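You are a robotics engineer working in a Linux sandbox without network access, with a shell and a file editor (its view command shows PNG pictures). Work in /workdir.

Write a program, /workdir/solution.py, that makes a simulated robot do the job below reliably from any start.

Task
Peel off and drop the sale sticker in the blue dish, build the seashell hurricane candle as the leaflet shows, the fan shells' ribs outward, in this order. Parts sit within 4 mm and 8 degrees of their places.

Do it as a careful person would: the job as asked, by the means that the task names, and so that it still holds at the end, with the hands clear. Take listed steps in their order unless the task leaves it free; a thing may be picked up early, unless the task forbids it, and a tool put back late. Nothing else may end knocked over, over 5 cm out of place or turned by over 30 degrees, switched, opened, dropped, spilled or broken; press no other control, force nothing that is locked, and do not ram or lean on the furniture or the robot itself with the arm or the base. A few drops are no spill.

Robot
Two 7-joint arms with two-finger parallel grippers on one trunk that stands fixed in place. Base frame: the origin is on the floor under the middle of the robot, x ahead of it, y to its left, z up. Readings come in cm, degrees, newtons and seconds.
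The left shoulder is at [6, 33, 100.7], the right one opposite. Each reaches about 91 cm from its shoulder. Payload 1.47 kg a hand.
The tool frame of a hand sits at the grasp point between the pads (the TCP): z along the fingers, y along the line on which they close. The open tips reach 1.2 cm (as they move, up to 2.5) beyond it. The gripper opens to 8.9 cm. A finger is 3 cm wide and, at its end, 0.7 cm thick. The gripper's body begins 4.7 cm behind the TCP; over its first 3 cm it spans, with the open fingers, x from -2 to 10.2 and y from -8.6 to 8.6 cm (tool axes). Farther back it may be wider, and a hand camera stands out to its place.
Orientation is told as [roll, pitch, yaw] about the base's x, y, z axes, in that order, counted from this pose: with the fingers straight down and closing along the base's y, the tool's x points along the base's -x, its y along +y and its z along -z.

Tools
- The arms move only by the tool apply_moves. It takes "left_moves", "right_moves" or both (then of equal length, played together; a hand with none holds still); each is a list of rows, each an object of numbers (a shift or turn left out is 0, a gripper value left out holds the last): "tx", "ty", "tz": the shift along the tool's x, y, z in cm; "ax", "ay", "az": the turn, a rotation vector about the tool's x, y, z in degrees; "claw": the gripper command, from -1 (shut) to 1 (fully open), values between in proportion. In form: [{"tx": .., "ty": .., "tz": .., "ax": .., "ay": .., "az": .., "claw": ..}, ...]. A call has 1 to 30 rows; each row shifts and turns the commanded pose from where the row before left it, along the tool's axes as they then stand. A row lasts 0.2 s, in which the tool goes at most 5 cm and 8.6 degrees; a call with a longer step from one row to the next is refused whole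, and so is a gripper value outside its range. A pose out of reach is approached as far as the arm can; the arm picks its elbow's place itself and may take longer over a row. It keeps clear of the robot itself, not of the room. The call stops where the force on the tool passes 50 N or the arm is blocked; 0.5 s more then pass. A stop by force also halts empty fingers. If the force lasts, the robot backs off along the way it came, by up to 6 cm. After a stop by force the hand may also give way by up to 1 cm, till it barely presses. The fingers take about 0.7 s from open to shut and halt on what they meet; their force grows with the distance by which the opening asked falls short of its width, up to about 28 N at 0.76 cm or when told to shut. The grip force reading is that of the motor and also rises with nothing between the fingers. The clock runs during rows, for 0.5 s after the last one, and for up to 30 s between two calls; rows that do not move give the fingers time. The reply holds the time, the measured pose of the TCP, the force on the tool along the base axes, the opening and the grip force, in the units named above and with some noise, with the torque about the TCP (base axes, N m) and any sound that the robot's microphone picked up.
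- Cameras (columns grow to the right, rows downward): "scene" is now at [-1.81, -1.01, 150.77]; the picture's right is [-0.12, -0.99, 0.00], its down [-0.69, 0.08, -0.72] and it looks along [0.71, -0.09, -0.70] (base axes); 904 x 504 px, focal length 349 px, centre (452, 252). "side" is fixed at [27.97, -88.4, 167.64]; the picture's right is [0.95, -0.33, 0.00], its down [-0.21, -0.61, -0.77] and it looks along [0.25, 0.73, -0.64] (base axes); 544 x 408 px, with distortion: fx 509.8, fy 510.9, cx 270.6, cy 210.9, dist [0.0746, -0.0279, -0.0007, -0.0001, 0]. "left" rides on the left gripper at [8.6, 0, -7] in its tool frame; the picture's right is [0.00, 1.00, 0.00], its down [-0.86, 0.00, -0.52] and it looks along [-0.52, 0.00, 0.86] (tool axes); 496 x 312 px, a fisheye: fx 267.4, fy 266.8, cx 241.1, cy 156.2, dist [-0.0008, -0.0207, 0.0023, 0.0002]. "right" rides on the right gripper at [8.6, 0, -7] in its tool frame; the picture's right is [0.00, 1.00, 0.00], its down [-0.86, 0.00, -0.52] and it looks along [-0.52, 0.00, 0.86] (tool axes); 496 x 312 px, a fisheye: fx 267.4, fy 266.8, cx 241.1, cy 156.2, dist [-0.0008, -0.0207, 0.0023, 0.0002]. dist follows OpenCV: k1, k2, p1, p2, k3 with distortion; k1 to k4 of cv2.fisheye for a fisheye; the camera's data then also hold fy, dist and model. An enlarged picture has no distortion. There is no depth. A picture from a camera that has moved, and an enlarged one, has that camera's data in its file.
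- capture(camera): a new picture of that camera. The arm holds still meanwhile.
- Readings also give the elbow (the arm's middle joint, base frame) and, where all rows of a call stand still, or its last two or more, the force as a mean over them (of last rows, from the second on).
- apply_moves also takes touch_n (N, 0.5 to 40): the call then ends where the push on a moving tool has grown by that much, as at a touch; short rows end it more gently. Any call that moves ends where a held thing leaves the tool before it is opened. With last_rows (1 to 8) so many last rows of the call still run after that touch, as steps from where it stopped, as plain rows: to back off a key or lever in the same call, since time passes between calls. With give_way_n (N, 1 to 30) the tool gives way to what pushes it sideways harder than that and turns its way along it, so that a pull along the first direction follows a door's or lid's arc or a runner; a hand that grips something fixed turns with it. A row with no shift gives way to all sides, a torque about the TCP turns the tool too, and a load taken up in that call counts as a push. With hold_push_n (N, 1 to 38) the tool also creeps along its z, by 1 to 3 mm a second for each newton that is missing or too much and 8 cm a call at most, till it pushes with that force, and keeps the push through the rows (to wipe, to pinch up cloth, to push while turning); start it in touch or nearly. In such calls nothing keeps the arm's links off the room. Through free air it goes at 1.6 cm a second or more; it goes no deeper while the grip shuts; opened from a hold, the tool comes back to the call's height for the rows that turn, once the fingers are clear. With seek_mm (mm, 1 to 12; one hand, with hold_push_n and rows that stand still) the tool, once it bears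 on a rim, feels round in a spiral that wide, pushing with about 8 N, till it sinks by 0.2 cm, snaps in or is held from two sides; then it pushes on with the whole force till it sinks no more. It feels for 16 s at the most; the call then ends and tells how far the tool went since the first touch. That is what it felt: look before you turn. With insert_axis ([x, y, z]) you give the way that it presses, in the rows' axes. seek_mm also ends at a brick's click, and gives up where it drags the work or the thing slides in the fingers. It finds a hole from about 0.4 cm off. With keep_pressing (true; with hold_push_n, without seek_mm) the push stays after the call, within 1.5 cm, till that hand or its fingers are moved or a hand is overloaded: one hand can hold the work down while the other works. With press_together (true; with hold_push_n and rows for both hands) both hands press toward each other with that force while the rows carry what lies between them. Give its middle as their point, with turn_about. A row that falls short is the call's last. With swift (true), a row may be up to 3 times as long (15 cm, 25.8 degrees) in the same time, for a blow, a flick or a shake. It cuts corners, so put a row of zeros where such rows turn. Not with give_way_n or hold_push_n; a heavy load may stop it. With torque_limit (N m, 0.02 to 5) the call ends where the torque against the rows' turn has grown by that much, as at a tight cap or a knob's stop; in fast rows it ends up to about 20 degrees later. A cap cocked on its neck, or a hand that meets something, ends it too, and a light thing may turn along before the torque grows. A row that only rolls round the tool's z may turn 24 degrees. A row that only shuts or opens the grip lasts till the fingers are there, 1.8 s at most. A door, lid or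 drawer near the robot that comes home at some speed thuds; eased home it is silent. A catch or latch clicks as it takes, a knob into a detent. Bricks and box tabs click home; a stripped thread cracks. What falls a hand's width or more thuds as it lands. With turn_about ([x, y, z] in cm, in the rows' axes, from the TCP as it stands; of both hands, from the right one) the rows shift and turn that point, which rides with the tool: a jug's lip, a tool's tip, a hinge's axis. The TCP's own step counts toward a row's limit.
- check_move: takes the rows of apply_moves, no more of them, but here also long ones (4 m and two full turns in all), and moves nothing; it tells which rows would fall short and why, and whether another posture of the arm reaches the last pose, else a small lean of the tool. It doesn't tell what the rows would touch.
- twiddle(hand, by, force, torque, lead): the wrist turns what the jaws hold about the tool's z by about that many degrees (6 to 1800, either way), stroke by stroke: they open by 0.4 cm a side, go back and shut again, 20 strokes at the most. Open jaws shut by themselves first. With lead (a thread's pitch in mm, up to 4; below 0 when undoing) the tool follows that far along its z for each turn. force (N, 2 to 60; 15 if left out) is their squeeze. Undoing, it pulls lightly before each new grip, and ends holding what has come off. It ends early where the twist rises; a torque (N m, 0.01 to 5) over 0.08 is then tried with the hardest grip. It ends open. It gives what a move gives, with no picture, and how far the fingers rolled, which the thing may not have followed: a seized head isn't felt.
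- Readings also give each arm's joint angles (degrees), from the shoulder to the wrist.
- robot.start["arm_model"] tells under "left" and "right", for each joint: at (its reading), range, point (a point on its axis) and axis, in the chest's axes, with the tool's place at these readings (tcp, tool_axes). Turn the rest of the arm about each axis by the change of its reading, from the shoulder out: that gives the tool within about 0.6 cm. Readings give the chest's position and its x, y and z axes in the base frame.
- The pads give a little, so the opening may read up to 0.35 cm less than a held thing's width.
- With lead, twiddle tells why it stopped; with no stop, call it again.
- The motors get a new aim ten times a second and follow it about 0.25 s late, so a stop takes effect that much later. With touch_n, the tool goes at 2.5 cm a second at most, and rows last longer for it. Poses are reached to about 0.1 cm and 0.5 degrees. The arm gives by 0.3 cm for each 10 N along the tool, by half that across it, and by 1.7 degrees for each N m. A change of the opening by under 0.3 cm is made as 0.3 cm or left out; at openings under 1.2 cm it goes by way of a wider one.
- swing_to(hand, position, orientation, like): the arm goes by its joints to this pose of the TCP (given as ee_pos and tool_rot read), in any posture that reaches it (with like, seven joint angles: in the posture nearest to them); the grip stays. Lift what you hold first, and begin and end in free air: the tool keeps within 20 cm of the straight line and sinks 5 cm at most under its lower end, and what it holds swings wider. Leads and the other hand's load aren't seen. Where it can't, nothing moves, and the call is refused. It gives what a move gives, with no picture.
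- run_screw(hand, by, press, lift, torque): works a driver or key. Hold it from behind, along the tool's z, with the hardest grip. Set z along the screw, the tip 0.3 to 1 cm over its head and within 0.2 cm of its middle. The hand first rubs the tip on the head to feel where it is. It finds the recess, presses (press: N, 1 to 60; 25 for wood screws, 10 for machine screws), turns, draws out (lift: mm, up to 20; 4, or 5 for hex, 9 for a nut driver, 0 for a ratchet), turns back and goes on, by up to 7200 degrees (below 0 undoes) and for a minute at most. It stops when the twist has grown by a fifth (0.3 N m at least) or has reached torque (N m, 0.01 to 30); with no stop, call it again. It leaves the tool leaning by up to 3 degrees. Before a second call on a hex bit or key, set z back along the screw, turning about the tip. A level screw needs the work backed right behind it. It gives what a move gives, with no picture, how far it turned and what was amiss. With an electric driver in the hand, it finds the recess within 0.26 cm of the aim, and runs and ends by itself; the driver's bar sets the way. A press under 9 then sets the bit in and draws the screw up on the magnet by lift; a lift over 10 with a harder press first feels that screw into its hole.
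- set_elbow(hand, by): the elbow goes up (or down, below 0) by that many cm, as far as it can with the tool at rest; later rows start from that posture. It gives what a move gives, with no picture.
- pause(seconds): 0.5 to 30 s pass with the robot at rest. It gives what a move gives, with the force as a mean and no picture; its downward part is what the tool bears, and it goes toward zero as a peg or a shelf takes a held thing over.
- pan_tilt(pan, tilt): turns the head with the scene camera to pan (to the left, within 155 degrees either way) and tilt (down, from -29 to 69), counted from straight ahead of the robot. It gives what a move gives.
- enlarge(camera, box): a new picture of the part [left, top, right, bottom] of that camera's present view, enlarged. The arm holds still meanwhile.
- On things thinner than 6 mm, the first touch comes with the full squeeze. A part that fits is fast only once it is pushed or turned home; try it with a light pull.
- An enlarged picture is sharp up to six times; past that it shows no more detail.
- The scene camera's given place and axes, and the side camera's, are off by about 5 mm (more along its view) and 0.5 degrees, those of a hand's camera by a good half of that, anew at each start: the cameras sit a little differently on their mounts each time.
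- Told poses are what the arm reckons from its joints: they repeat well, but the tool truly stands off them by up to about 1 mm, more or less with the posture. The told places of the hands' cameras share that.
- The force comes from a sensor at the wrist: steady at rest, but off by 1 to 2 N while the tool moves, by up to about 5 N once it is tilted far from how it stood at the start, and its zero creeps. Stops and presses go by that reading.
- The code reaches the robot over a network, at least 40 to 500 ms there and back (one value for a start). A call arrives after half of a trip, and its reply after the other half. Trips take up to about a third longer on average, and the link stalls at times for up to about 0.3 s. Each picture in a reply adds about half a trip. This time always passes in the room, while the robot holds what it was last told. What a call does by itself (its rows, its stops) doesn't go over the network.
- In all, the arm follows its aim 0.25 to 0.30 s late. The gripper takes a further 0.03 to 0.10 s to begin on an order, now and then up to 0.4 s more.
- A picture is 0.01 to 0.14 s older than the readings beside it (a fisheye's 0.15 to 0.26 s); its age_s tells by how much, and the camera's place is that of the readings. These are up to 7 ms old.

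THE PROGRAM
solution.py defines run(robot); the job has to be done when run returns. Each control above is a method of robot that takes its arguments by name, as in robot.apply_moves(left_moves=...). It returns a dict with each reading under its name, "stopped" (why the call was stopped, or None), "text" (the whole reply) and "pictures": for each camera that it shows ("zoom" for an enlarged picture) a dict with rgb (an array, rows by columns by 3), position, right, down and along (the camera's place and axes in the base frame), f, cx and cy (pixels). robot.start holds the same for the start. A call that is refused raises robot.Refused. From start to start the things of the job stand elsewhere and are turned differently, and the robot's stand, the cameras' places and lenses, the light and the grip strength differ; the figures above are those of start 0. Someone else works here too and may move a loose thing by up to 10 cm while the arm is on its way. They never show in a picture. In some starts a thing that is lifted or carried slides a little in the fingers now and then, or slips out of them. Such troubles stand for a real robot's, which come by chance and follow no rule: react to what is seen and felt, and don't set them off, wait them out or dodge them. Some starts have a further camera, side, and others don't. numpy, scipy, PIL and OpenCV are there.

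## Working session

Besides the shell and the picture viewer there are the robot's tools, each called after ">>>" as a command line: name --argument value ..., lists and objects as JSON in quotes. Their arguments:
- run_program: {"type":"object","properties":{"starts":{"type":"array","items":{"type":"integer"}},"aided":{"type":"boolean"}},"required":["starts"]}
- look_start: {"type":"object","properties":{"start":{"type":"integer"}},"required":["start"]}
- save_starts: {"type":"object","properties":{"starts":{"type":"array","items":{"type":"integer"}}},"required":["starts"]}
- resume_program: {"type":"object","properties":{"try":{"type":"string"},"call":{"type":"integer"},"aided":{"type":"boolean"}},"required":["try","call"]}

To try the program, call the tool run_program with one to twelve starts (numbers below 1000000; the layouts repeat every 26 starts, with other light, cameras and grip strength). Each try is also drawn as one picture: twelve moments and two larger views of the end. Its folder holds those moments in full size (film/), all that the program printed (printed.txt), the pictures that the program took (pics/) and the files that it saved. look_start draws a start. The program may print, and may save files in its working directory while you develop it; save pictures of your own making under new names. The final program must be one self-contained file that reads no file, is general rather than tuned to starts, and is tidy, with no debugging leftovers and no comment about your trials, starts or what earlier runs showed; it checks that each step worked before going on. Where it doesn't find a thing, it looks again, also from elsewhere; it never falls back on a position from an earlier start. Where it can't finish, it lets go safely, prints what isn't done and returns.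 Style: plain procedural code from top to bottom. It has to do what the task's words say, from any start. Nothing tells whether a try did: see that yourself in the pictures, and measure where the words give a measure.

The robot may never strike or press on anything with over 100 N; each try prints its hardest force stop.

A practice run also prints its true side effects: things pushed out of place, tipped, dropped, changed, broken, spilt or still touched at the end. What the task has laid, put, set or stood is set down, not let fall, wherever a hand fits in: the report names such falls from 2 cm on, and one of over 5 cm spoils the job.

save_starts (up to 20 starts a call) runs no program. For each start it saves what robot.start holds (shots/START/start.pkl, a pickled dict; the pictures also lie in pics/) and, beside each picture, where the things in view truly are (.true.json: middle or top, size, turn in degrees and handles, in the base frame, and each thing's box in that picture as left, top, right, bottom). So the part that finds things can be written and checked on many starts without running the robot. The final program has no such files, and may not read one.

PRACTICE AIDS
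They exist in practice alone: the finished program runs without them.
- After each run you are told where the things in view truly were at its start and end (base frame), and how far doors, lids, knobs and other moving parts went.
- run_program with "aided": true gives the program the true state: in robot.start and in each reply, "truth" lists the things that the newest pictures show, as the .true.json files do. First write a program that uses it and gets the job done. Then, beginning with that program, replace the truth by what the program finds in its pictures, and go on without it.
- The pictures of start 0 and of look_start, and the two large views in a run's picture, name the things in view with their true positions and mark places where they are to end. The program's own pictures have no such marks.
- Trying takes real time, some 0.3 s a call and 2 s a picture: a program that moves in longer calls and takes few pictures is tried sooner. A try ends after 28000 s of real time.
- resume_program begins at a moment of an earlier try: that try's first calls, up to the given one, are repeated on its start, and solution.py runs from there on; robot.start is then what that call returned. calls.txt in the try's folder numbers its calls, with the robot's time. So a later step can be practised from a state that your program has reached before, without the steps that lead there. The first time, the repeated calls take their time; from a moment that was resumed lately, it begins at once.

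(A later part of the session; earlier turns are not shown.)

```bash
cd /workdir && cat p5_find.py
```

```text
# ---------------------------------------------------------------- looking

def enlarged(camera, aim, half):
    """A sharp picture that reaches about half (cm) to each side of aim, or None if the camera doesn't see it."""
    lens = dict(S["lenses"][camera])
    if camera != "scene":
        p, R = pose(camera)
        mount = dict(position=p + R @ LENS, right=R[:, 1], down=R @ np.cross(LENS_AXIS, [0, 1, 0]), along=R @ LENS_AXIS)
        lens.update(mount)
    q = np.array([lens["right"], lens["down"], lens["along"]]) @ (aim - lens["position"])
    off_axis = np.arctan2(length(q[:2]), q[2])
    middle = lens["f"] * unit(q[:2]) * (np.tan(off_axis) if camera == "scene" else off_axis) + [lens["cx"], lens["cy"]]
    size = np.array(lens["rgb"].shape[1::-1])
    reach = lens["f"] * half / length(q) * np.array([size[0] / size[1] if camera == "scene" else 1, 1])
    box = np.r_[np.clip(middle - reach, 0, size), np.clip(middle + reach, 0, size)]
    if q[2] < 0 or (box[2:] - box[:2] < reach).any():
        return None
    view = dict(S["robot"].enlarge(camera=camera, box=[int(v) for v in box])["pictures"]["zoom"])
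    return as_view(view if camera == "scene" else dict(view, **mount), camera, aim)


def as_view(picture, camera, aim):
    solids = [placed(grid(*zip(low, high)), *pose(hand)) for hand in SHOULDER
              for low, high in gripper_boxes(opening(hand))[:6 if hand == camera else None]]
    return hide([dict(picture, camera=camera, aim=aim, solids=solids)], [])[0]


def hide(views, things):
    """Marks what the grippers and the opaque things cover in the views."""
    for view in views:
        mask, (eye, axes) = np.zeros(view["rgb"].shape[:2], np.uint8), camera_pose(view)
        for points in view["solids"] + [surface_of(t) for t in things if t["kind"] not in ("glass", "chimney")]:
            if ((points - eye) @ axes[:, 2]).min() > 1:
                cv2.fillConvexPoly(mask, cv2.convexHull(pixels(view, points).astype(np.int32)), 1)
        view["hidden"] = cv2.dilate(mask, np.ones((5, 5), np.uint8)) > 0
    return views


def unobstructed(views, thing):
    """The views, with what stands in front of the thing marked as hidden."""
    for view in views:
        distance = length((centre_of(thing) - view["position"])[:2])
        hide([view], [t for t in others(thing) if length((centre_of(t) - view["position"])[:2]) < distance])
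    return views


def look(cameras, aim, half):
    wait()
    views = [enlarged(camera, aim, half) for camera in cameras]
    return [view for view in views if view]


def look_from(hand, aim, side, distance, half):
    """Takes a hand's camera to about that distance from aim, on that side as seen from its shoulder."""
    ahead, lowest = azimuth(aim - SHOULDER[hand]), 107.5 if S["unsure"] else 100
    lean, swing, extra = grid(np.arange(0, 41, 8), np.arange(-45, 46, 15), np.arange(0, 17, 2)).T
    R = turn(np.outer(lean, heading(ahead - 90))) @ tool_axes(ahead + side + swing)
    p = aim - R @ LENS - R @ LENS_AXIS * (distance + extra)[:, None]
    reach, roll = stretch(hand, p, R)
    cloud = placed(gripper_points(8.89), p, R)
    free = (cloud[..., 2].min(1) > lowest) & (S["unsure"] or (clearance(cloud, others()) > 1.5) & (cloud[..., 2] > safe_level(cloud)).all(1))
    cost = np.where(free & (reach < 63.5) & (roll < 150), lean + 0.7 * abs(swing) + 2 * extra, np.inf)
    if np.isinf(cost.min()):
        return []
    park(other_hand(hand))
    travel(hand, p[cost.argmin()], R[cost.argmin()], 8.89)
    views = look([hand], aim, half)
    if S["calibrated"][hand] < 0.9:
        calibrate(hand)
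    return views


def calibrate(hand):
    """Finds how a hand's camera sits on its mount from the open fingers' edges, and keeps the best fit so far."""
    (p, R), before = pose(hand), S["correction"][hand]
    view = enlarged(hand, p + 0.5 * R[:, 2], 7)
    view["hidden"][:] = False
    S["correction"][hand] = np.zeros(6)
    score = snap(dict(kind="fingers", p=p, Q=R), view, (0.5, 0.3, 0.15, 0.1), np.array([0.2] * 3 + [0.3] * 3), True)["score"]
    if score > S["calibrated"][hand]:
        S["calibrated"][hand] = score
    else:
        S["correction"][hand] = before


def colour_at(view, points):
    """The colour ratios at points, and which of the points show in the view."""
    u = pixels(view, points)
    i, j, shown = usable(view, u[..., 0] + 1j * u[..., 1])
    return colours(view)[i, j, 1:], shown


def blue(ratios):
    return ratios[..., 0] < -0.12


def yellow(ratios):
    return (ratios[..., 1] > 1.3) & (ratios[..., 0] < 0.42 * ratios[..., 1])


def share(views, points, colour):
    """For each batch of points, the part of them that shows in this colour."""
    samples = [colour_at(view, points) for view in views]
    return sum((colour(ratios) & shown).sum(-1) for ratios, shown in samples) / (sum(shown.sum(-1) for _, shown in samples) + 1)


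def orange(ratios):
    return (ratios[..., 1] > 0.8) & (ratios[..., 0] > 0.2)


def pink(ratios):
    return ratios[..., 0] - 0.45 * ratios[..., 1] > 0.09


# ---------------------------------------------------------------- finding the things

TINT = {"fan": pink, "candle": orange, "dish": blue}
LEAST_SCORE = {"fan": 0.25, "spiral": 0.3, "glass": 0.35, "candle": 0.33, "chimney": 0.38}
STEP = {"fan": 0.25, "spiral": 0.2, "glass": 0.25, "candle": 0.4, "chimney": 0.5}


def tinted(thing, views):
    """Whether the thing's middle has the colour of its kind."""
    core = centre_of(thing) + grid(span(0, 0.3, 0.15), span(0, 0.3, 0.15), span(0.3, 0.6, 0.15)) @ thing["Q"].T
    if thing["kind"] == "spiral":
        return paleness(views, centre_of(thing)[None])[0] > 0
    return thing["kind"] not in TINT or share(views, core, TINT[thing["kind"]]) > 0.5


def places(middle, half, step):
    """Points round middle that lie within the working area, at the level of what is under them."""
    points = grid(span(middle[0], half, step), span(middle[1], half, step), [COUNTER])
    x, y, _ = ((points - S["board"]["p"]) @ S["board"]["Q"]).T
    free = np.hypot(x - PITCHER[2, 0], y - PITCHER[2, 1]) > PITCHER[2, 3]
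    points = points[free & (x > -13) & (x < np.where(y > 13, 22, 13)) & (abs(y) < 44)]
    return np.c_[points[:, :2], level(points)]


def resting(kind, points, fallen):
    """The poses in which a thing may stand, or else lie or lean, with its middle over the points."""
    if fallen:
        towards, tilt = grid(np.arange(0, 360, 15), [55, 90] if kind == "spiral" else [90]).T
        Q, lift = leaning(towards, tilt), np.where(tilt < 90, 2, BODY[kind][:, 3].max())
    elif kind == "chimney":
        Q, lift = leaning(np.arange(0, 361, 45), np.r_[0, [9] * 8]), MIDDLE[kind] + np.r_[0, [0.8] * 8]
    else:
        Q = yawed(np.arange(0, 360, 15) if kind == "fan" else [0])
        lift = np.full(len(Q), MIDDLE[kind])
    p = points[:, None] + np.outer(lift, UP) - Q[:, :, 2] * MIDDLE[kind]
    return p.reshape(-1, 3), np.tile(Q, (len(points), 1, 1))


def refit(thing, views):
    """Fits a thing anew near its pose, keeping an upright one upright on its level."""
    views = unobstructed(views, thing)
    if thing["kind"] == "chimney":
        return settle(thing, views, [0.4, 0.4, 0.3], [3, 3, 0], BROAD)
    if tilt_of(thing["Q"]) > 12:
        return settle(thing, views, [0.25] * 3, [7] * 3)
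    return settle(thing, views, [0.25, 0.25, 0], [0, 0, 5 * (thing["kind"] == "fan")])


def standing_ones(kind, views, middle, half, count):
    p, Q = resting(kind, places(middle, half, STEP[kind]), False)
    for t in [carried(t, S["board"]["p"], S["board"]["Q"]) for t in RACK_SEATS] + [seat(k) for k in range(len(SEATS))]:
        if t["kind"] == kind and abs(t["p"] - middle)[:2].max() < half + 1:
            p, Q = np.vstack([p, [t["p"]]]), np.vstack([Q, [t["Q"]]])
    found = [refit(t, views) for t in peaks(kind, hide(views, others()), p, Q, 0.4 * STEP[kind], count)]
    return [t for t in found if tinted(t, views)]


def paleness(views, centres):
    """How much whiter the views are at the centres than round them, as a spiral shell is."""
    ring = np.vstack([heading(np.arange(0, 360, 45)) * 0.45, heading(np.arange(0, 360, 30)) * 2.2])
    total, count = 0, 0.2
    for view in views:
        ratios, shown = colour_at(view, centres[:, None] + ring)
        warm = np.where(shown, ratios @ [-0.5, 1], 0.3)
        seen = shown[:, :8].mean(1) > 0.6
        contrast = np.clip(np.percentile(warm[:, 8:], 65, axis=1) - warm[:, :8].mean(1), -0.08, 0.08)
        total, count = total + seen * np.where(warm[:, :8].mean(1) > 0.1, contrast, -0.08), count + seen
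    return total / count


def distinctness(kind, views, p, Q, blur):
    """Agreement that a long straight edge can't give: it has to fall off along the thing's axis."""
    score = agreement(kind, views, p, Q, blur)
    best, result = np.argsort(-score)[:4000], score - 1
    p, Q = p[best], Q[best]
    shifted = np.maximum(*[agreement(kind, views, p + shift * Q[:, :, 2], Q, blur) for shift in (-3, 3)])
    colour = 2 * paleness(views, p + Q[:, :, 2] * MIDDLE[kind]) if kind == "spiral" else 0
    result[best] = score[best] - 0.7 * np.clip(shifted, 0, None) + colour
    return result


def fallen_ones(kind, views, middle, half, count):
    """Scans each view alone, as the height of a fallen thing is open, and then asks all views along that line of sight."""
    points, found = places(middle, half, 1.25 * STEP[kind]), []
    for view in hide(views, others()):
        likely = points[np.maximum(*[paleness([view], points + z * UP) for z in (1, 2)]) > 0.025] if kind == "spiral" else points
        for t in peaks(kind, [view], *resting(kind, likely, True), 0.4 * STEP[kind], count, distinctness) if len(likely) else []:
            ray = centre_of(t) - view["position"]
            height, swing, tilt = grid(span(0, 1.4, 0.2), [-10, 0, 10, 170, 180, 190], np.arange(40, 111, 10)).T
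            Q = leaning(azimuth(t["Q"][:, 2]) + swing, tilt)
            found += peaks(kind, views, centre_of(t) + np.outer(height / ray[2], ray) - Q[:, :, 2] * MIDDLE[kind], Q, 0.1, 1, distinctness)
    found = [refit(t, views) for t in sorted(found, key=lambda t: -t["score"])[:2 * count]]
    return [dict(t, score=distinctness(kind, views, t["p"][None], t["Q"][None], 0.04)[0]) for t in found]


def blobs(kind, views, middle, half, count):
    """The places that show in the kind's colour from all sides."""
    points, found = places(middle, half, 0.4), []
    if not views or not len(points):
        return found
    radius, height = {"fan": (0.5, 1.8), "candle": (1.6, 2.3), "dish": (3.6, 1.3)}[kind]
    disc = np.vstack([heading(np.arange(0, 360, 30)) * radius * k for k in (0.3, 0.7, 1)]) + height * UP
    score = share(views, points[:, None] + disc, TINT[kind])
    while len(found) < count and score.max() > 0.35:
        near = length((points - points[score.argmax()])[:, :2]) < radius + 2
        found.append(dict(kind=kind, p=points[near & (score > 0.9 * score.max())].mean(0), Q=np.eye(3), score=score.max()))
        score = np.where(near, 0, score)
    return found


def patch_of_sticker(glass, turned):
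    across, height = grid(span(0, 16, 4), span(5.6, 2.1, 0.3)).T
    return (heading(np.add.outer(turned, across)) * 2.85 + np.outer(height, UP)) @ glass["Q"].T + glass["p"]


def with_sticker(glass, views):
    """The glass with its x axis turned to where the sticker shows."""
    angles = np.arange(-30, 31, 2) if glass.get("sticker") else np.arange(-180, 180, 2)
    score = share(hide(views, []), patch_of_sticker(glass, angles), yellow)
    if score.max() < 0.06:
        return glass
    weight = np.clip(score - 0.7 * score.max(), 0, None) * (abs(wrap(angles - angles[score.argmax()])) < 30)
    return dict(glass, Q=glass["Q"] @ yawed(azimuth(weight @ heading(angles))), sticker=True)


def best(found):
    return max(found, key=lambda t: t["score"], default=None)


def same_turn(bed):
    """The bed looks alike every quarter turn; this keeps the numbering of its seats."""
    turned = azimuth(bed["Q"][:, 0]) - azimuth(S["bed"]["Q"][:, 0])
    return dict(bed, Q=bed["Q"] @ yawed(wrap(turned, 90) - turned))


def find_bed():
    """Finds the bed with the head camera, wherever it stands; says whether it did."""
    S["lenses"]["scene"] = S["robot"].capture(camera="scene")["pictures"]["scene"]
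    whole = as_view(S["lenses"]["scene"], "scene", np.array([54, 0, WAX]))
    x, y, _ = peaks("bed", [whole], *upright(span(54, 20, 0.4), span(0, 32, 0.4), [BED_FLOOR]), 0.3)[0]["p"]
    views = look(["scene"], np.array([x, y, WAX]), 10)
    rough = peaks("bed", views, *upright(span(x, 0.8, 0.2), span(y, 0.8, 0.2), [BED_FLOOR], np.arange(0, 90, 3)), 0.1)[0]
    bed = settle(rough, views, [0.2, 0.2, 0], [0, 0, 2])
    if bed["score"] > 0.3:
        S["bed"] = same_turn(bed)
    return bed["score"] > 0.3


def measure_bed(views):
    """Measures the bed in a hand camera's view; says whether it stands about where it did."""
    covering = others() + [held(hand) for hand in SHOULDER if held(hand)]
    bed = settle(S["bed"], hide(views, covering), [0.5, 0.5, 0], [0, 0, 3], BROAD[2:])
    if not views or bed["score"] < 0.3:
        return False
    S["bed"] = snap(bed, views[0], (0.2, 0.1), np.array([1, 1, 0.01, 0, 0, 2]))
    return True


def find_board(views):
    """The board with its rack is the frame for everything that lies round the bed."""
    x, y, _ = S["bed"]["p"]
    rough = peaks("board", views, *upright(span(x, 12, 0.3), span(y, 16, 0.3), [BOARD], span(0, 6, 1.5)), 0.2)[0]
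    S["board"] = settle(rough, views, [0.3, 0.3, 0], [0, 0, 0.7])
    check(S["board"]["score"] > 0.2, "the board wasn't found")


def sits_in(thing, place):
    turned = thing["kind"] == "fan" and thing["Q"][:, 0] @ place["Q"][:, 0] < 0.9
    return length(centre_of(thing) - centre_of(place)) < 0.4 and tilt_of(thing["Q"]) < 8 and not turned


def in_place(place, views):
    """Whether the thing that belongs there shows in the place."""
    seen = settle(place, unobstructed(views, place), [0.1, 0.1, 0.1], [2, 2, 0])
    return seen["score"] > 0.6 * LEAST_SCORE[place["kind"]] and sits_in(seen, place)


def sight(thing, views):
    """The thing as it now shows at or near its place, or None."""
    found = [refit(thing, views)]
    if tilt_of(thing["Q"]) < 12 and "seat" not in thing and found[0]["score"] < 1.5 * LEAST_SCORE[thing["kind"]]:
        p, Q = resting(thing["kind"], places(thing["p"], 3, STEP[thing["kind"]]), False)
        found += [refit(dict(thing, p=t["p"], Q=t["Q"]), views) for t in (peaks(thing["kind"], views, p, Q, 0.1) if len(p) else [])]
    seen = best(found)
    if seen["score"] < LEAST_SCORE[thing["kind"]] or not tinted(seen, views):
        return None
    return with_sticker(seen, views) if thing.get("sticker") else seen


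def inspect(thing):
    """Looks closely from two sides at a thing that may have fallen over; returns it as it lies, or None."""
    centre, kind = centre_of(thing), thing["kind"]
    hand = min(SHOULDER, key=lambda h: length(centre - SHOULDER[h]))
    views = look_from(hand, centre, 135, 20, 6) + look_from(hand, centre, -135, 20, 6)
    if len(views) < 2:
        return None
    trials = grid(*[span(0, 0.4, 0.4)] * 3, np.arange(0, 360, 10), [0, 40, 55, 70, 85, 100])
    Q = leaning(trials[:, 3], trials[:, 4])
    p = centre + trials[:, :3] - Q[:, :, 2] * MIDDLE[kind]
    seen = refit(peaks(kind, unobstructed(views, thing), p, Q, 0.1, 1, distinctness)[0], views)
    score = distinctness(kind, views, seen["p"][None], seen["Q"][None], 0.04)[0]
    return dict(seen, score=score) if score > 0.4 and tinted(seen, views) else None


def missing(kind):
    wanted = max(1, sum(s["kind"] == kind for s in SEATS))
    return wanted - sum(t["kind"] == kind for t in others())


def is_new(thing):
    return all(length((centre_of(t) - centre_of(thing))[:2]) > 0.8 * BODY[t["kind"]][:, 3].max() + 1.1 for t in others())


def note(found, least=0):
    """Adds the best of the things found to the loose or the seated ones, as far as some are still missing."""
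    for thing in sorted(found, key=lambda t: -t["score"]):
        if thing["score"] > least and missing(thing["kind"]):
            seats = [k for k, s in enumerate(SEATS) if s["kind"] == thing["kind"] and sits_in(thing, seat(k))]
            if seats and seats[0] not in S["seated"]:
                S["seated"].append(seats[0])
            elif is_new(thing):
                S["named"] += 1
                S["loose"].append(dict(thing, name=S["named"]))


def search(areas):
    """Looks for all that is missing in areas, which are (views, middle, half the width)."""
    note([t for area in areas for t in blobs("dish", *area, 1)])
    for kind in ("candle", "chimney", "glass", "fan", "spiral"):
        if missing(kind):
            spots = [(views, t["p"], 2) for views, *rest in areas for t in blobs(kind, views, *rest, 5)] if kind in TINT else areas
            note([t for spot in spots for t in standing_ones(kind, *spot, 1 if kind in TINT else 6)], 1.15 * LEAST_SCORE[kind])
    for kind in ("candle", "spiral"):
        if missing(kind):
            spots = [(views, t["p"], 3) for views, *rest in areas for t in blobs(kind, views, *rest, 1)] if kind in TINT else areas
            tried = []
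            for thing in sorted([t for spot in spots for t in fallen_ones(kind, *spot, 4)], key=lambda t: -t["score"]):
                if missing(kind) and len(tried) < 4 and is_new(thing) and all(length(centre_of(thing) - c) > 2 for c in tried):
                    tried.append(centre_of(thing))
                    note([t for t in [inspect(thing)] if t])


def survey():
    """Finds the bed, the board and every loose thing anew, and checks what has been set."""
    S["unsure"], S["loose"] = True, []
    for hand in SHOULDER:
        park(hand)
    for pan in (-6, -25, 15):
        if pan != S["pan"]:
            S["robot"].pan_tilt(pan=pan, tilt=46)
            S["pan"], S["correction"]["scene"] = pan, np.zeros(6)
        if find_bed():
            break
    else:
        check(False, "the wax bed wasn't found")
    middle, rough = S["bed"]["p"] + 1.2 * UP, S["bed"]
    head = [look(["scene"], middle + [2, y, 0], half) for y, half in ((0, 10), (-24, 15), (24, 15))]
    views = look_from("right", middle, 135, 24, 9)
    if not measure_bed(views):
        check(measure_bed(look_from("right", middle, -135, 24, 9)), "the wax bed couldn't be measured")
    S["correction"]["scene"][:3] += camera_pose(head[0][0])[1].T @ (S["bed"]["p"] - rough["p"])
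    snap(S["bed"], hide(head[0], others())[0], (0.3, 0.1), np.array([0.5, 0.5, 0.7, 0.5, 0.5, 0.5]), True)
    S["seated"] = [k for k in S["seated"] if in_place(seat(k), views + head[0])]
    find_board(head[1] + head[2])
    areas = []
    for hand, y, views in (("right", -22, head[1]), ("left", 22, head[2])):
        middle = on_board(2, y, 94)
        areas.append((views + look_from(hand, middle, 140, 34, 21) + look_from(hand, middle, -140, 34, 21), middle, 22))
    S["board"] = settle(S["board"], areas[1][0], [0.2, 0.2, 0], [0, 0, 0.4])
    search(areas)
    for x, y in grid([-5, 11], [36, 18, 0, -18, -36]):
        if any(missing(kind) for kind in BODY if kind != "bed"):
            hand, middle = "left" if y > 0 else "right", on_board(x, y, 93)
            search([(look_from(hand, middle, 135, 26, 13) + look_from(hand, middle, -135, 26, 13), middle, 10)])
    if S["sticker"] == "on the glass":
        S["loose"] = [with_sticker(t, areas[int(t["p"][1] > S["bed"]["p"][1])][0]) if t["kind"] == "glass" else t for t in S["loose"]]
    S["unsure"] = False
```

```bash
cd /workdir && cat p6_plan.py p7_job.py
```

```text
# ---------------------------------------------------------------- choosing hand and grip
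# Per kind: the width between the pads, the opening to come and go with, the height needed for a straight way in
# or out, and the variants: (sideways place and height of the grip on the thing, shift across the pad, depth of
# the fingertips past it, lean, cost). Each variant is tried with the camera on every side of the thing.

LEANS = (0, 12, -12, 24, -24)
GRIP = {
    "dish": (0.2, 4, 2, [(0, 6.2, 0, 0, lean, 0) for lean in LEANS]),
    "fan": (0.75, 2.2, 2.2, [(0, 3.1, 0, 0.65, lean, 0) for lean in LEANS]),
    "spiral": (2.03, 3.2, 2.2, [(0, 2.75, 0, 0.8, lean, 0) for lean in LEANS]
               + [(0, 2.75, shift, 0.55, lean, 1 + abs(shift) + abs(lean) / 20) for lean in range(-96, 97, 12) for shift in (0, 0.7, -0.7)]),
    "glass": (5.6, 6.8, 5, [(0, 5.4, 0, depth, lean, 1.3 - depth) for lean in LEANS for depth in (1.3, 0.7)]),
    "candle": (4.5, 5.9, 6.4, [(0, 6.8, 0, depth, lean, 3 * (0.85 - depth)) for lean in LEANS for depth in (0.85, 0.5, 0.2)]
               + [(0, 5.4, 0, 1, lean, 3) for lean in range(-90, 91, 15)]),
    "chimney": (0.45, 2.6, 6, [(side, 10.6, 0, 1.4, lean, 0) for lean in LEANS for side in (6.25, -6.25)]),
}


def camera_sides(kind):
    return np.array([90, 270]) if kind == "fan" else np.arange(0, 360, 15)


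def grips(thing):
    """The tool's poses for all grips of a thing, indexed by camera side and variant."""
    width, _, _, variants = GRIP[thing["kind"]]
    side, height, shift, depth, lean, _ = np.array(variants).T
    R = tool_axes(0 * lean, lean)
    p = np.c_[0 * side, side, height] + R[..., 0] * shift[:, None] + R[..., 2] * (depth - tip_length(width))[:, None]
    around = thing["Q"] @ yawed(camera_sides(thing["kind"]))
    middle = thing["p"] + thing["Q"][:, 0] * (0.17 if thing["kind"] == "fan" else 0)
    return middle + p @ np.swapaxes(around, 1, 2), around[:, None] @ R


def awkwardness(hand, p, R, width, things, headroom=0):
    """A cost for each pose of the hand; it is infinite out of reach and where the gripper would touch something."""
    reach, roll = np.maximum(stretch(hand, p, R), stretch(hand, p + headroom * UP, R))
    slope = np.degrees(np.arccos(np.clip(-R[..., 2, 2], -1, 1)))
    cost = 0.3 * np.clip(reach - 61, 0, None) + 0.05 * np.clip(roll - 115, 0, None) + 0.03 * slope + 0.1 * np.clip(slope - 60, 0, None)
    fine = (reach < 64) & (roll < 153) & (slope < 92)
    if fine.any():
        cloud = placed(gripper_points(width), p[fine], R[fine])
        room, floor = clearance(cloud, things), (cloud[..., 2] - safe_level(cloud)).min(-1)
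        cost[fine] += np.where((room > 0.1) & (floor > 0.15), 5 * np.clip(1.3 - room, 0, None) ** 2, np.inf)
    return np.where(fine, cost, np.inf)


def strains(thing, hand):
    """The cost of each grip of the thing where it stands."""
    (p, R), (_, wide, headroom, variants) = grips(thing), GRIP[thing["kind"]]
    fine = abs(R[..., 2, 1]) < 0.27
    if thing.get("sticker"):
        fine &= abs(wrap(camera_sides("glass"), 180))[:, None] <= 30
    cost = np.full(fine.shape, np.inf)
    cost[fine] = awkwardness(hand, p[fine], R[fine], wide, others(thing), headroom * (0.3 + 0.7 * ("seat" in thing)))
    return cost + np.array(variants)[:, 5] + thing.get("extra", 0)


def keyed(thing):
    """Whether the thing's turn about its own axis matters."""
    return thing["kind"] == "fan" or thing.get("sticker", False)


def rolled_level(thing):
    """A fallen round thing with its own y axis level, so that two of the camera sides close the fingers level."""
    if tilt_of(thing["Q"]) < 12 or keyed(thing):
        return thing
    return dict(thing, Q=leaning(azimuth(thing["Q"][:, 2]), tilt_of(thing["Q"])))


def choose(things, goals, hands=SHOULDER):
    """The easiest way to take one of the things to one of the goals with one grip, or None."""
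    plans = []
    for hand in hands if things and goals else []:
        starts = [(thing, strains(thing, hand)) for thing in map(rolled_level, things)]
        for goal in goals if any(np.isfinite(start).any() for _, start in starts) else []:
            end = strains(dict(goal, name=things[0].get("name")) if len(things) == 1 else goal, hand)
            for thing, start in starts:
                total = start + (end if keyed(goal) else end.min(0))
                total += S["troubles"] * 0.3 * np.random.default_rng(S["troubles"]).random(total.shape)
                cost = total.min() + (length(pose(hand)[0] - PARKED[hand][0]) < 2) - 0.02 * goal["p"][0]
                plans.append(dict(cost=cost, hand=hand, thing=thing, goal=goal, grip=np.unravel_index(total.argmin(), total.shape)))
    return min([plan for plan in plans if np.isfinite(plan["cost"])], key=lambda plan: plan["cost"], default=None)


def free_spots(thing, count=6):
    """Flat places on the board or the rack with room round them, as upright poses of the thing."""
    radius = BODY[thing["kind"]][:, 3].max()
    points = on_board(*grid(np.arange(-7.5, 8, 1.5), np.arange(-30, 31, 1.5)).T, BOARD)
    points[:, 2] = level(points, radius + 1)
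    holes = np.array([carried(t, S["board"]["p"], S["board"]["Q"])["p"] for t in RACK_SEATS])
    flat = (level(points, -radius - 0.5) == points[:, 2]) & (points[:, 2] < WAX) & (length((points[:, None] - holes)[..., :2]).min(1) > 2.5)
    room = np.where(flat, clearance(points[:, None] * [1, 1, 0], others(thing)) - radius, 0)
    score, spots = np.where(room > 2, np.minimum(room, 5) - 0.1 * length(points - S["bed"]["p"]), -np.inf), []
    while len(spots) < count and np.isfinite(score.max()):
        spots.append(dict(kind=thing["kind"], p=points[score.argmax()], Q=np.eye(3), name=thing.get("name")))
        score[length(points - spots[-1]["p"]) < 6] = -np.inf
    if keyed(thing):
        return [dict(spot, Q=yawed(a), sticker=thing.get("sticker", False)) for spot in spots for a in range(0, 360, 45)]
    return spots


def laid_down(spot, towards):
    Q, kind = leaning(towards, 85 if spot["kind"] == "spiral" else 90), spot["kind"]
    return dict(spot, Q=Q, p=spot["p"] + UP * BODY[kind][:, 3].max() - Q[:, 2] * MIDDLE[kind])


def make_way(things, goals, hands=SHOULDER):
    """A move that brings one of the things nearer to a goal which no single grip takes it to, or None."""
    for thing in things:
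        spots = free_spots(thing)
        onward = [dict(spot, extra=plan["cost"]) for spot in spots for plan in [choose([spot], goals, hands)] if plan]
        plan = choose([thing], onward)
        if not plan and tilt_of(thing["Q"]) > 30:
            lying = [(laid_down(spot, towards), spot) for spot in onward for towards in (180, 135, 225, 90, 270)]
            plan = choose([thing], [dict(a, extra=then["cost"]) for a, b in lying for then in [choose([a], [b])] if then])
        if plan:
            return plan
    movable = [t for t in S["loose"] if t["kind"] != "dish" and t["name"] not in S["shifted"]]
    for neighbour in sorted(movable, key=lambda t: min(length(t["p"] - thing["p"]) for thing in things)):
        if 0 < min(length(neighbour["p"] - thing["p"]) for thing in things) < 14:
            plan = choose([neighbour], [spot for spot in free_spots(neighbour) if all(length(spot["p"] - t["p"]) > 14 for t in things)])
            if plan:
                return dict(plan, shifting=True)


def next_move(kind):
    """The next move toward filling the seats of a kind; a far seat may be filled from a near one by the other hand."""
    numbers = [k for k, s in enumerate(SEATS) if s["kind"] == kind]
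    empty, filled = [seat(k) for k in numbers if k not in S["seated"]], [seat(k) for k in numbers if k in S["seated"]]
    loose = [t for t in S["loose"] if t["kind"] == kind]
    check(loose, f"a {kind} wasn't found")
    return choose(loose, empty) or choose([s for s in filled if choose(loose, [s])], empty) or make_way(loose, empty)

# ---------------------------------------------------------------- picking and placing

def gripping(hand, kind):
    return abs(opening(hand) - GRIP[kind][0]) < {"chimney": 0.33, "fan": 0.3}.get(kind, 0.4)


def forget(thing):
    S["loose"] = [t for t in S["loose"] if t["name"] != thing.get("name")]
    S["seated"] = [k for k in S["seated"] if k != thing.get("seat")]


def clear_of(thing, p, R):
    """How far the hand has to rise from a grip for its fingertips to be above the thing."""
    tips = placed(gripper_points(GRIP[thing["kind"]][1]), p, R)[:, 2].min()
    return surface_of(thing)[:, 2].max() + 1.2 + 1.8 * thing.get("sticker", 0) - tips


def close_views(hand, thing):
    return look([hand, "scene"], centre_of(thing), 3 + 1.3 * BODY[thing["kind"]][:, 3].max())


def pick(plan):
    """Looks from above, goes down, looks again and grips; plans anew if the thing has moved."""
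    hand, thing, kind = plan["hand"], plan["thing"], plan["thing"]["kind"]
    park(other_hand(hand))
    p, R = (a[plan["grip"]] for a in grips(thing))
    above = clear_of(thing, p, R) * UP
    travel(hand, p + above, within_reach(hand, p + above, R), GRIP[kind][1])
    for attempt in range(4):
        seen = sight(thing, close_views(hand, thing))
        check(seen, f"the {kind} isn't where it was")
        moved, thing = length(centre_of(seen) - centre_of(thing)), seen
        if "name" in thing:
            S["loose"] = [thing if t["name"] == thing["name"] else t for t in S["loose"]]
        down = length(pose(hand)[0] - p) < 0.4
        if down and moved < 0.3:
            break
        if down or moved > 1:
            rise(hand, max(0.1, (p + above - pose(hand)[0])[2]))
        if moved > 1:
            return False
        p, R = (a[plan["grip"]] for a in grips(thing))
        go(hand, [(p + above - 0.5 * UP, within_reach(hand, p + above, R))])
        if move(hand, [(p, R)], step=0.5, touch_n=4):
            rise(hand, (p + above - pose(hand)[0])[2])
    else:
        check(False, f"the fingers didn't get round the {kind}")
    set_jaws(hand, 0)
    if not gripping(hand, kind):
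        set_jaws(hand, GRIP[kind][1])
        check(False, f"the {kind} wasn't gripped")
    load = relative(thing, *pose(hand))
    load["p"][1] = relative(thing, *(a[plan["grip"]] for a in grips(thing)))["p"][1]
    forget(thing)
    S["held"][hand] = dict({key: load[key] for key in load if key != "seat"}, grip=plan["grip"], origin=thing)
    stopped = rise(hand, 2, 0.6)
    check(not stopped and gripping(hand, kind), f"the {kind} didn't come up: {stopped}")
    return True


def measure_held(hand, views):
    """Measures how the thing sits in the fingers; it may have slid or swung there."""
    thing, (p, R) = held(hand), pose(hand)
    across = unit(np.cross(R[:, 1], UP))
    axes = np.array([across, R[:, 1], np.cross(across, R[:, 1])]).T
    twist = [1, 2, 1.5] if thing["kind"] == "chimney" else [0.7, 4 if thing["kind"] == "spiral" else 2, 0]
    seen = settle(thing, unobstructed(views, thing), [0.12, 0.06, 0.3], twist, axes=axes)
    if seen["score"] > 0.15:
        S["held"][hand] = relative(with_sticker(seen, views) if thing.get("sticker") else seen, p, R)


def tool_for(hand, goal, side):
    """The tool's pose that brings the held thing to the goal."""
    load = S["held"][hand]
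    R = grips(goal)[1][side, load["grip"][1]]
    R = turn(np.degrees(np.cross(R @ load["Q"][:, 2], goal["Q"][:, 2]))) @ R
    return goal["p"] - R @ load["p"], R


def easiest_goal(hand, goals):
    load, options = S["held"][hand], []
    for goal in goals:
        cost = strains(goal, hand)[:, load["grip"][1]]
        side = load["grip"][0] if keyed(goal) else cost.argmin()
        options.append((cost[side], side, goal))
    cost, side, goal = min(options, key=lambda option: option[0], default=(np.inf, 0, None))
    check(np.isfinite(cost), f"there is no place to set the {load['kind']} down")
    return goal, side


def aim_at(hand, goal, side):
    """Brings the held thing just over the goal, measuring it and the bed on the way; returns the goal as it now is."""
    kind, sunk = goal["kind"], goal.get("sunk", 0)
    first = {"candle": 6.6, "chimney": 9.6, "glass": 6.6}.get(kind, 5.7) if "seat" in goal else sunk + 3
    for attempt in range(3):
        p, R = tool_for(hand, goal, side)
        travel(hand, p + first * UP, within_reach(hand, p + first * UP, R))
        if "seat" not in goal or measure_bed(look([hand], S["bed"]["p"] + UP, 9)):
            break
        check(attempt < 2 and find_bed(), "the wax bed isn't where it was")
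        goal, side = easiest_goal(hand, [seat(goal["seat"])])
    for height in {"glass": (first, sunk + 0.9), "chimney": (first, 6, sunk + 0.9)}.get(kind, (sunk + 0.9,)):
        goal = seat(goal["seat"]) if "seat" in goal else goal
        p, R = tool_for(hand, goal, side)
        go(hand, [(p + height * UP, within_reach(hand, p + height * UP, R))], step=0.5, touch_n=4)
        views = close_views(hand, dict(held(hand), p=held(hand)["p"] - UP))
        if "seat" in goal and height < first:
            check(measure_bed([view for view in [enlarged(hand, S["bed"]["p"] + UP, 9)] if view]), "the wax bed has moved")
        measure_held(hand, views)
    return seat(goal["seat"]) if "seat" in goal else goal, side


def place(hand, goals):
    """Sets the held thing down at the easiest of the goals, feeling for the hole if it doesn't go in at once."""
    goal, side = easiest_goal(hand, goals)
    kind, sunk = goal["kind"], goal.get("sunk", 0)
    for attempt in range(3):
        goal, side = aim_at(hand, goal, side)
        p, R = tool_for(hand, goal, side)
        go(hand, [(p + (sunk + 0.6) * UP, R)], step=0.5)
        wait()
        move(hand, [(p + (sunk + 0.4) * UP, R), (p - 0.3 * UP, R)], step=0.5 if sunk > 2 else 0.22, touch_n=3)
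        check(gripping(hand, kind), f"the {kind} left the fingers")
        if sunk and (held(hand)["p"] - goal["p"])[2] > 0.55:
            send(hand, [{"tx": 0.0}] * 5, hold_push_n=6, seek_mm=4, insert_axis=[float(v) for v in -pose(hand)[1][2]])
        if (held(hand)["p"] - goal["p"])[2] < 0.8:
            break
        rise(hand, 1.5, 0.6)
    else:
        check(False, f"the {kind} didn't go into its place")
    thing = dict(held(hand), p=goal["p"], Q=held(hand)["Q"] if goal.get("sticker") else goal["Q"])
    set_jaws(hand, GRIP[kind][1])
    S["held"][hand] = None
    if "seat" in goal:
        S["seated"].append(goal["seat"])
    else:
        note([dict(kind=kind, p=thing["p"], Q=thing["Q"], sticker=goal.get("sticker", False), score=1)])
    check(not rise(hand, clear_of(thing, *pose(hand)), 1.5), "the hand didn't come free")
    if "seat" in goal:
        measure_bed(look([hand], S["bed"]["p"] + UP, 9))
        check(in_place(seat(goal["seat"]), close_views(hand, goal)), f"the {kind} doesn't sit right")
    elif tilt_of(goal["Q"]) > 30:
        seen = inspect(S["loose"].pop())
        check(seen, f"the {kind} has rolled away")
        note([seen])


def transfer(plan):
    check(plan, "no grip was found")
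    if pick(plan):
        place(plan["hand"], [plan["goal"]])
        if plan.get("shifting"):
            S["shifted"].append(S["named"])


# ---------------------------------------------------------------- the sticker

PEEL_PATH = ((1, 0.6), (1.8, 1.8), (2.6, 2.8), (3.4, 3.8), (4.6, 4.4), (7, 4.4))


def pinch_pose(glass, lean):
    """The left tool's pose on the sticker's free tab; it leans away from the right hand, which leans by lean."""
    R = glass["Q"] @ turn([0, 60 - lean, 0]) @ tool_axes(-90)
    return glass["p"] + glass["Q"] @ [2.6, 0, 6.95] - R[:, 2] * tip_length(0.2), R


def peeling_places():
    """Poses of the glass low over the bed, the sticker to the left, at which both hands have room."""
    off_middle, lean = abs(camera_sides("glass") - 180)[:, None], np.array(GRIP["glass"][3])[:, 4]
    extra = np.where((off_middle <= 30) & (lean > 0), 0.08 * off_middle + 0.05 * (24 - lean), np.inf)
    goals = []
    for shift in grid([-7, -3], [-3, 2, 7], [3, 7]):
        goal = dict(kind="glass", p=S["bed"]["p"] + shift, Q=yawed(90), sticker=True)
        p, R = pinch_pose(goal, 18)
        path = p + [[0, 0, 0], [0, 4.6, -4.4], [0, 7, -4.4]]
        cost = awkwardness("left", path, np.tile(R, (3, 1, 1)), 2.2, [t for t in others() if t["kind"] != "glass"], 3).max()
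        if np.isfinite(cost) and clearance(surface_of(goal)[None], [t for t in others() if t["kind"] != "glass"])[0] > 1:
            goals.append(dict(goal, extra=extra + cost + 0.3 * shift[2]))
    return goals


def peel():
    """The right hand holds the glass while the left pinches the sticker's tab and pulls it outward and down."""
    glasses = [t for t in S["loose"] if t.get("sticker")]
    check(glasses, "the glass with the sticker wasn't found")
    goals = peeling_places()
    plan = choose(glasses, goals, ["right"])
    if not plan:
        return transfer(make_way(glasses, goals, ["right"]))
    if not pick(plan):
        return
    travel("right", *tool_for("right", plan["goal"], plan["grip"][0]))
    lean = GRIP["glass"][3][plan["grip"][1]][4]
    for attempt in range(3):
        p, R = pinch_pose(held("right"), lean)
        if not attempt:
            travel("left", p - 10 * R[:, 2], R, 2.2)
        go("left", [(p - 4 * R[:, 2], R)], step=2)
        measure_held("right", look(["left", "right", "scene"], centre_of(held("right")) + UP, 6))
        glass = held("right")
        p, R = pinch_pose(glass, lean)
        go("left", [(p - 3 * R[:, 2], R)])
        move("left", [(p, R)], step=0.5, touch_n=4)
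        set_jaws("left", 0)
        if opening("left") > 0.07:
            move("left", [(p + glass["Q"] @ [out, 0, -down], R) for out, down in PEEL_PATH], step=0.3)
            left_on = share(look(["right", "scene"], centre_of(glass), 6), patch_of_sticker(held("right"), 0), yellow)
            if left_on < 0.1 and opening("left") > 0.07:
                S["sticker"], S["held"]["right"]["sticker"] = "in the hand", False
                return
            check(left_on >= 0.1, "the sticker has left the fingers")
        set_jaws("left", 2.2)
    check(False, "the sticker didn't come off")


def find_dish(cameras):
    old = next((t for t in S["loose"] if t["kind"] == "dish"), None)
    for middle, half in ([(old["p"], 14)] if old else []) + [(on_board(0, y, 93), 22) for y in (22, -22)]:
        for dish in blobs("dish", look(cameras, middle, half), middle, half, 1):
            forget(old or {})
            note([dict(dish, score=1)])
            return S["loose"][-1]
    check(False, "the blue dish wasn't found")


def drop_sticker():
    """Lets the sticker go low over the dish, and looks whether it lies in it."""
    dish, was = find_dish(["scene"]), None
    for attempt in range(4):
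        cost = strains(dish, "left")
        check(np.isfinite(cost.min()), "the blue dish is out of reach")
        p, R = (a[np.unravel_index(cost.argmin(), cost.shape)] for a in grips(dish))
        travel("left", p + 5 * UP, within_reach("left", p + 5 * UP, R))
        was, dish = dish, find_dish(["left", "scene"])
        if length(dish["p"] - was["p"]) < 1.2:
            break
    go("left", [(p + dish["p"] - was["p"], R)], step=1.5)
    S["sticker"] = "let go"
    set_jaws("left", GRIP["dish"][1])
    rise("left", 7)
    inside = dish["p"] + UP + np.vstack([heading(np.arange(0, 360, 5)) * r for r in np.arange(0.2, 3.4, 0.2)])
    if share(look(["left", "scene"], dish["p"], 7), inside, yellow) > 0.01:
        S["sticker"] = "in the dish"


# ---------------------------------------------------------------- the job

def put_down(hand):
    load = S["held"][hand]
    origin = [load["origin"]] if "seat" in load["origin"] or load["kind"] == "fan" else []
    spots = free_spots(load)
    place(hand, origin + [dict(spot, extra=3) for spot in spots]
          + [dict(laid_down(spot, a), extra=9) for spot in spots for a in range(0, 360, 45) if tilt_of(load["origin"]["Q"]) > 30])


def let_go(hand):
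    """Lowers what the hand holds till it touches, opens, and draws back."""
    p, R = pose(hand)
    move(hand, [(p - (surface_of(held(hand))[:, 2].min() - COUNTER) * UP, R)], step=0.3, touch_n=3)
    set_jaws(hand, GRIP[S["held"][hand]["kind"]][1])
    S["held"][hand] = None


def recover():
    """After a mishap: empties the hands safely and lifts them clear."""
    for hand in SHOULDER:
        if S["held"][hand] and not gripping(hand, S["held"][hand]["kind"]):
            S["held"][hand] = None
        p, R = pose(hand)
        if length(p - pose(other_hand(hand))[0]) < 20 and not S["held"][hand]:
            move(hand, [(p - 8 * R[:, 2], R)], step=1.5)
        elif p[2] < 108 and not S["held"][hand]:
            rise(hand, 6, 1.5)
    for hand in SHOULDER:
        if S["held"][hand]:
            try:
                park(other_hand(hand))
                put_down(hand)
            except (RuntimeError, S["robot"].Refused) as trouble:
                print("While setting down:", trouble)
                if S["held"][hand]:
                    let_go(hand)
                rise(hand, 6, 1.5)
    S["unsure"] = S["sticker"] != "in the hand"


def undone():
    sticker = [] if S["sticker"] in ("let go", "in the dish") else ["sticker"]
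    return sticker + [s["kind"] for k, s in enumerate(SEATS) if k not in S["seated"]]


def step():
    if S["unsure"]:
        survey()
    elif S["sticker"] == "in the hand":
        drop_sticker()
    elif S["held"]["right"]:
        park("left")
        put_down("right")
    elif S["sticker"] == "on the glass":
        peel()
    else:
        transfer(next_move(undone()[0]))


def run(robot):
    S.update(robot=robot, reading=robot.start, held=dict.fromkeys(SHOULDER), loose=[], seated=[], shifted=[], named=0,
             troubles=0, unsure=True, pan=None, sticker="on the glass", bed=dict(Q=np.eye(3)), calibrated=dict.fromkeys(SHOULDER, 0),
             correction={camera: np.zeros(6) for camera in ("left", "right", "scene")},
             lenses={hand: robot.capture(camera=hand)["pictures"][hand] for hand in SHOULDER})
    for _ in range(70):
        if S["troubles"] > 9 or not (undone() or S["unsure"]):
            break
        try:
            step()
        except (RuntimeError, robot.Refused) as trouble:
            print("Trouble:", trouble)
            S["troubles"] += 1
            recover()
    for hand in SHOULDER:
        try:
            park(hand)
        except (RuntimeError, robot.Refused) as trouble:
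            print("Trouble:", trouble)
    if S["sticker"] == "let go":
        print("The sticker was let go over the dish, but wasn't seen in it.")
    print("Not done: " + ", ".join(undone()) if undone() else "The hurricane candle is built.")
```

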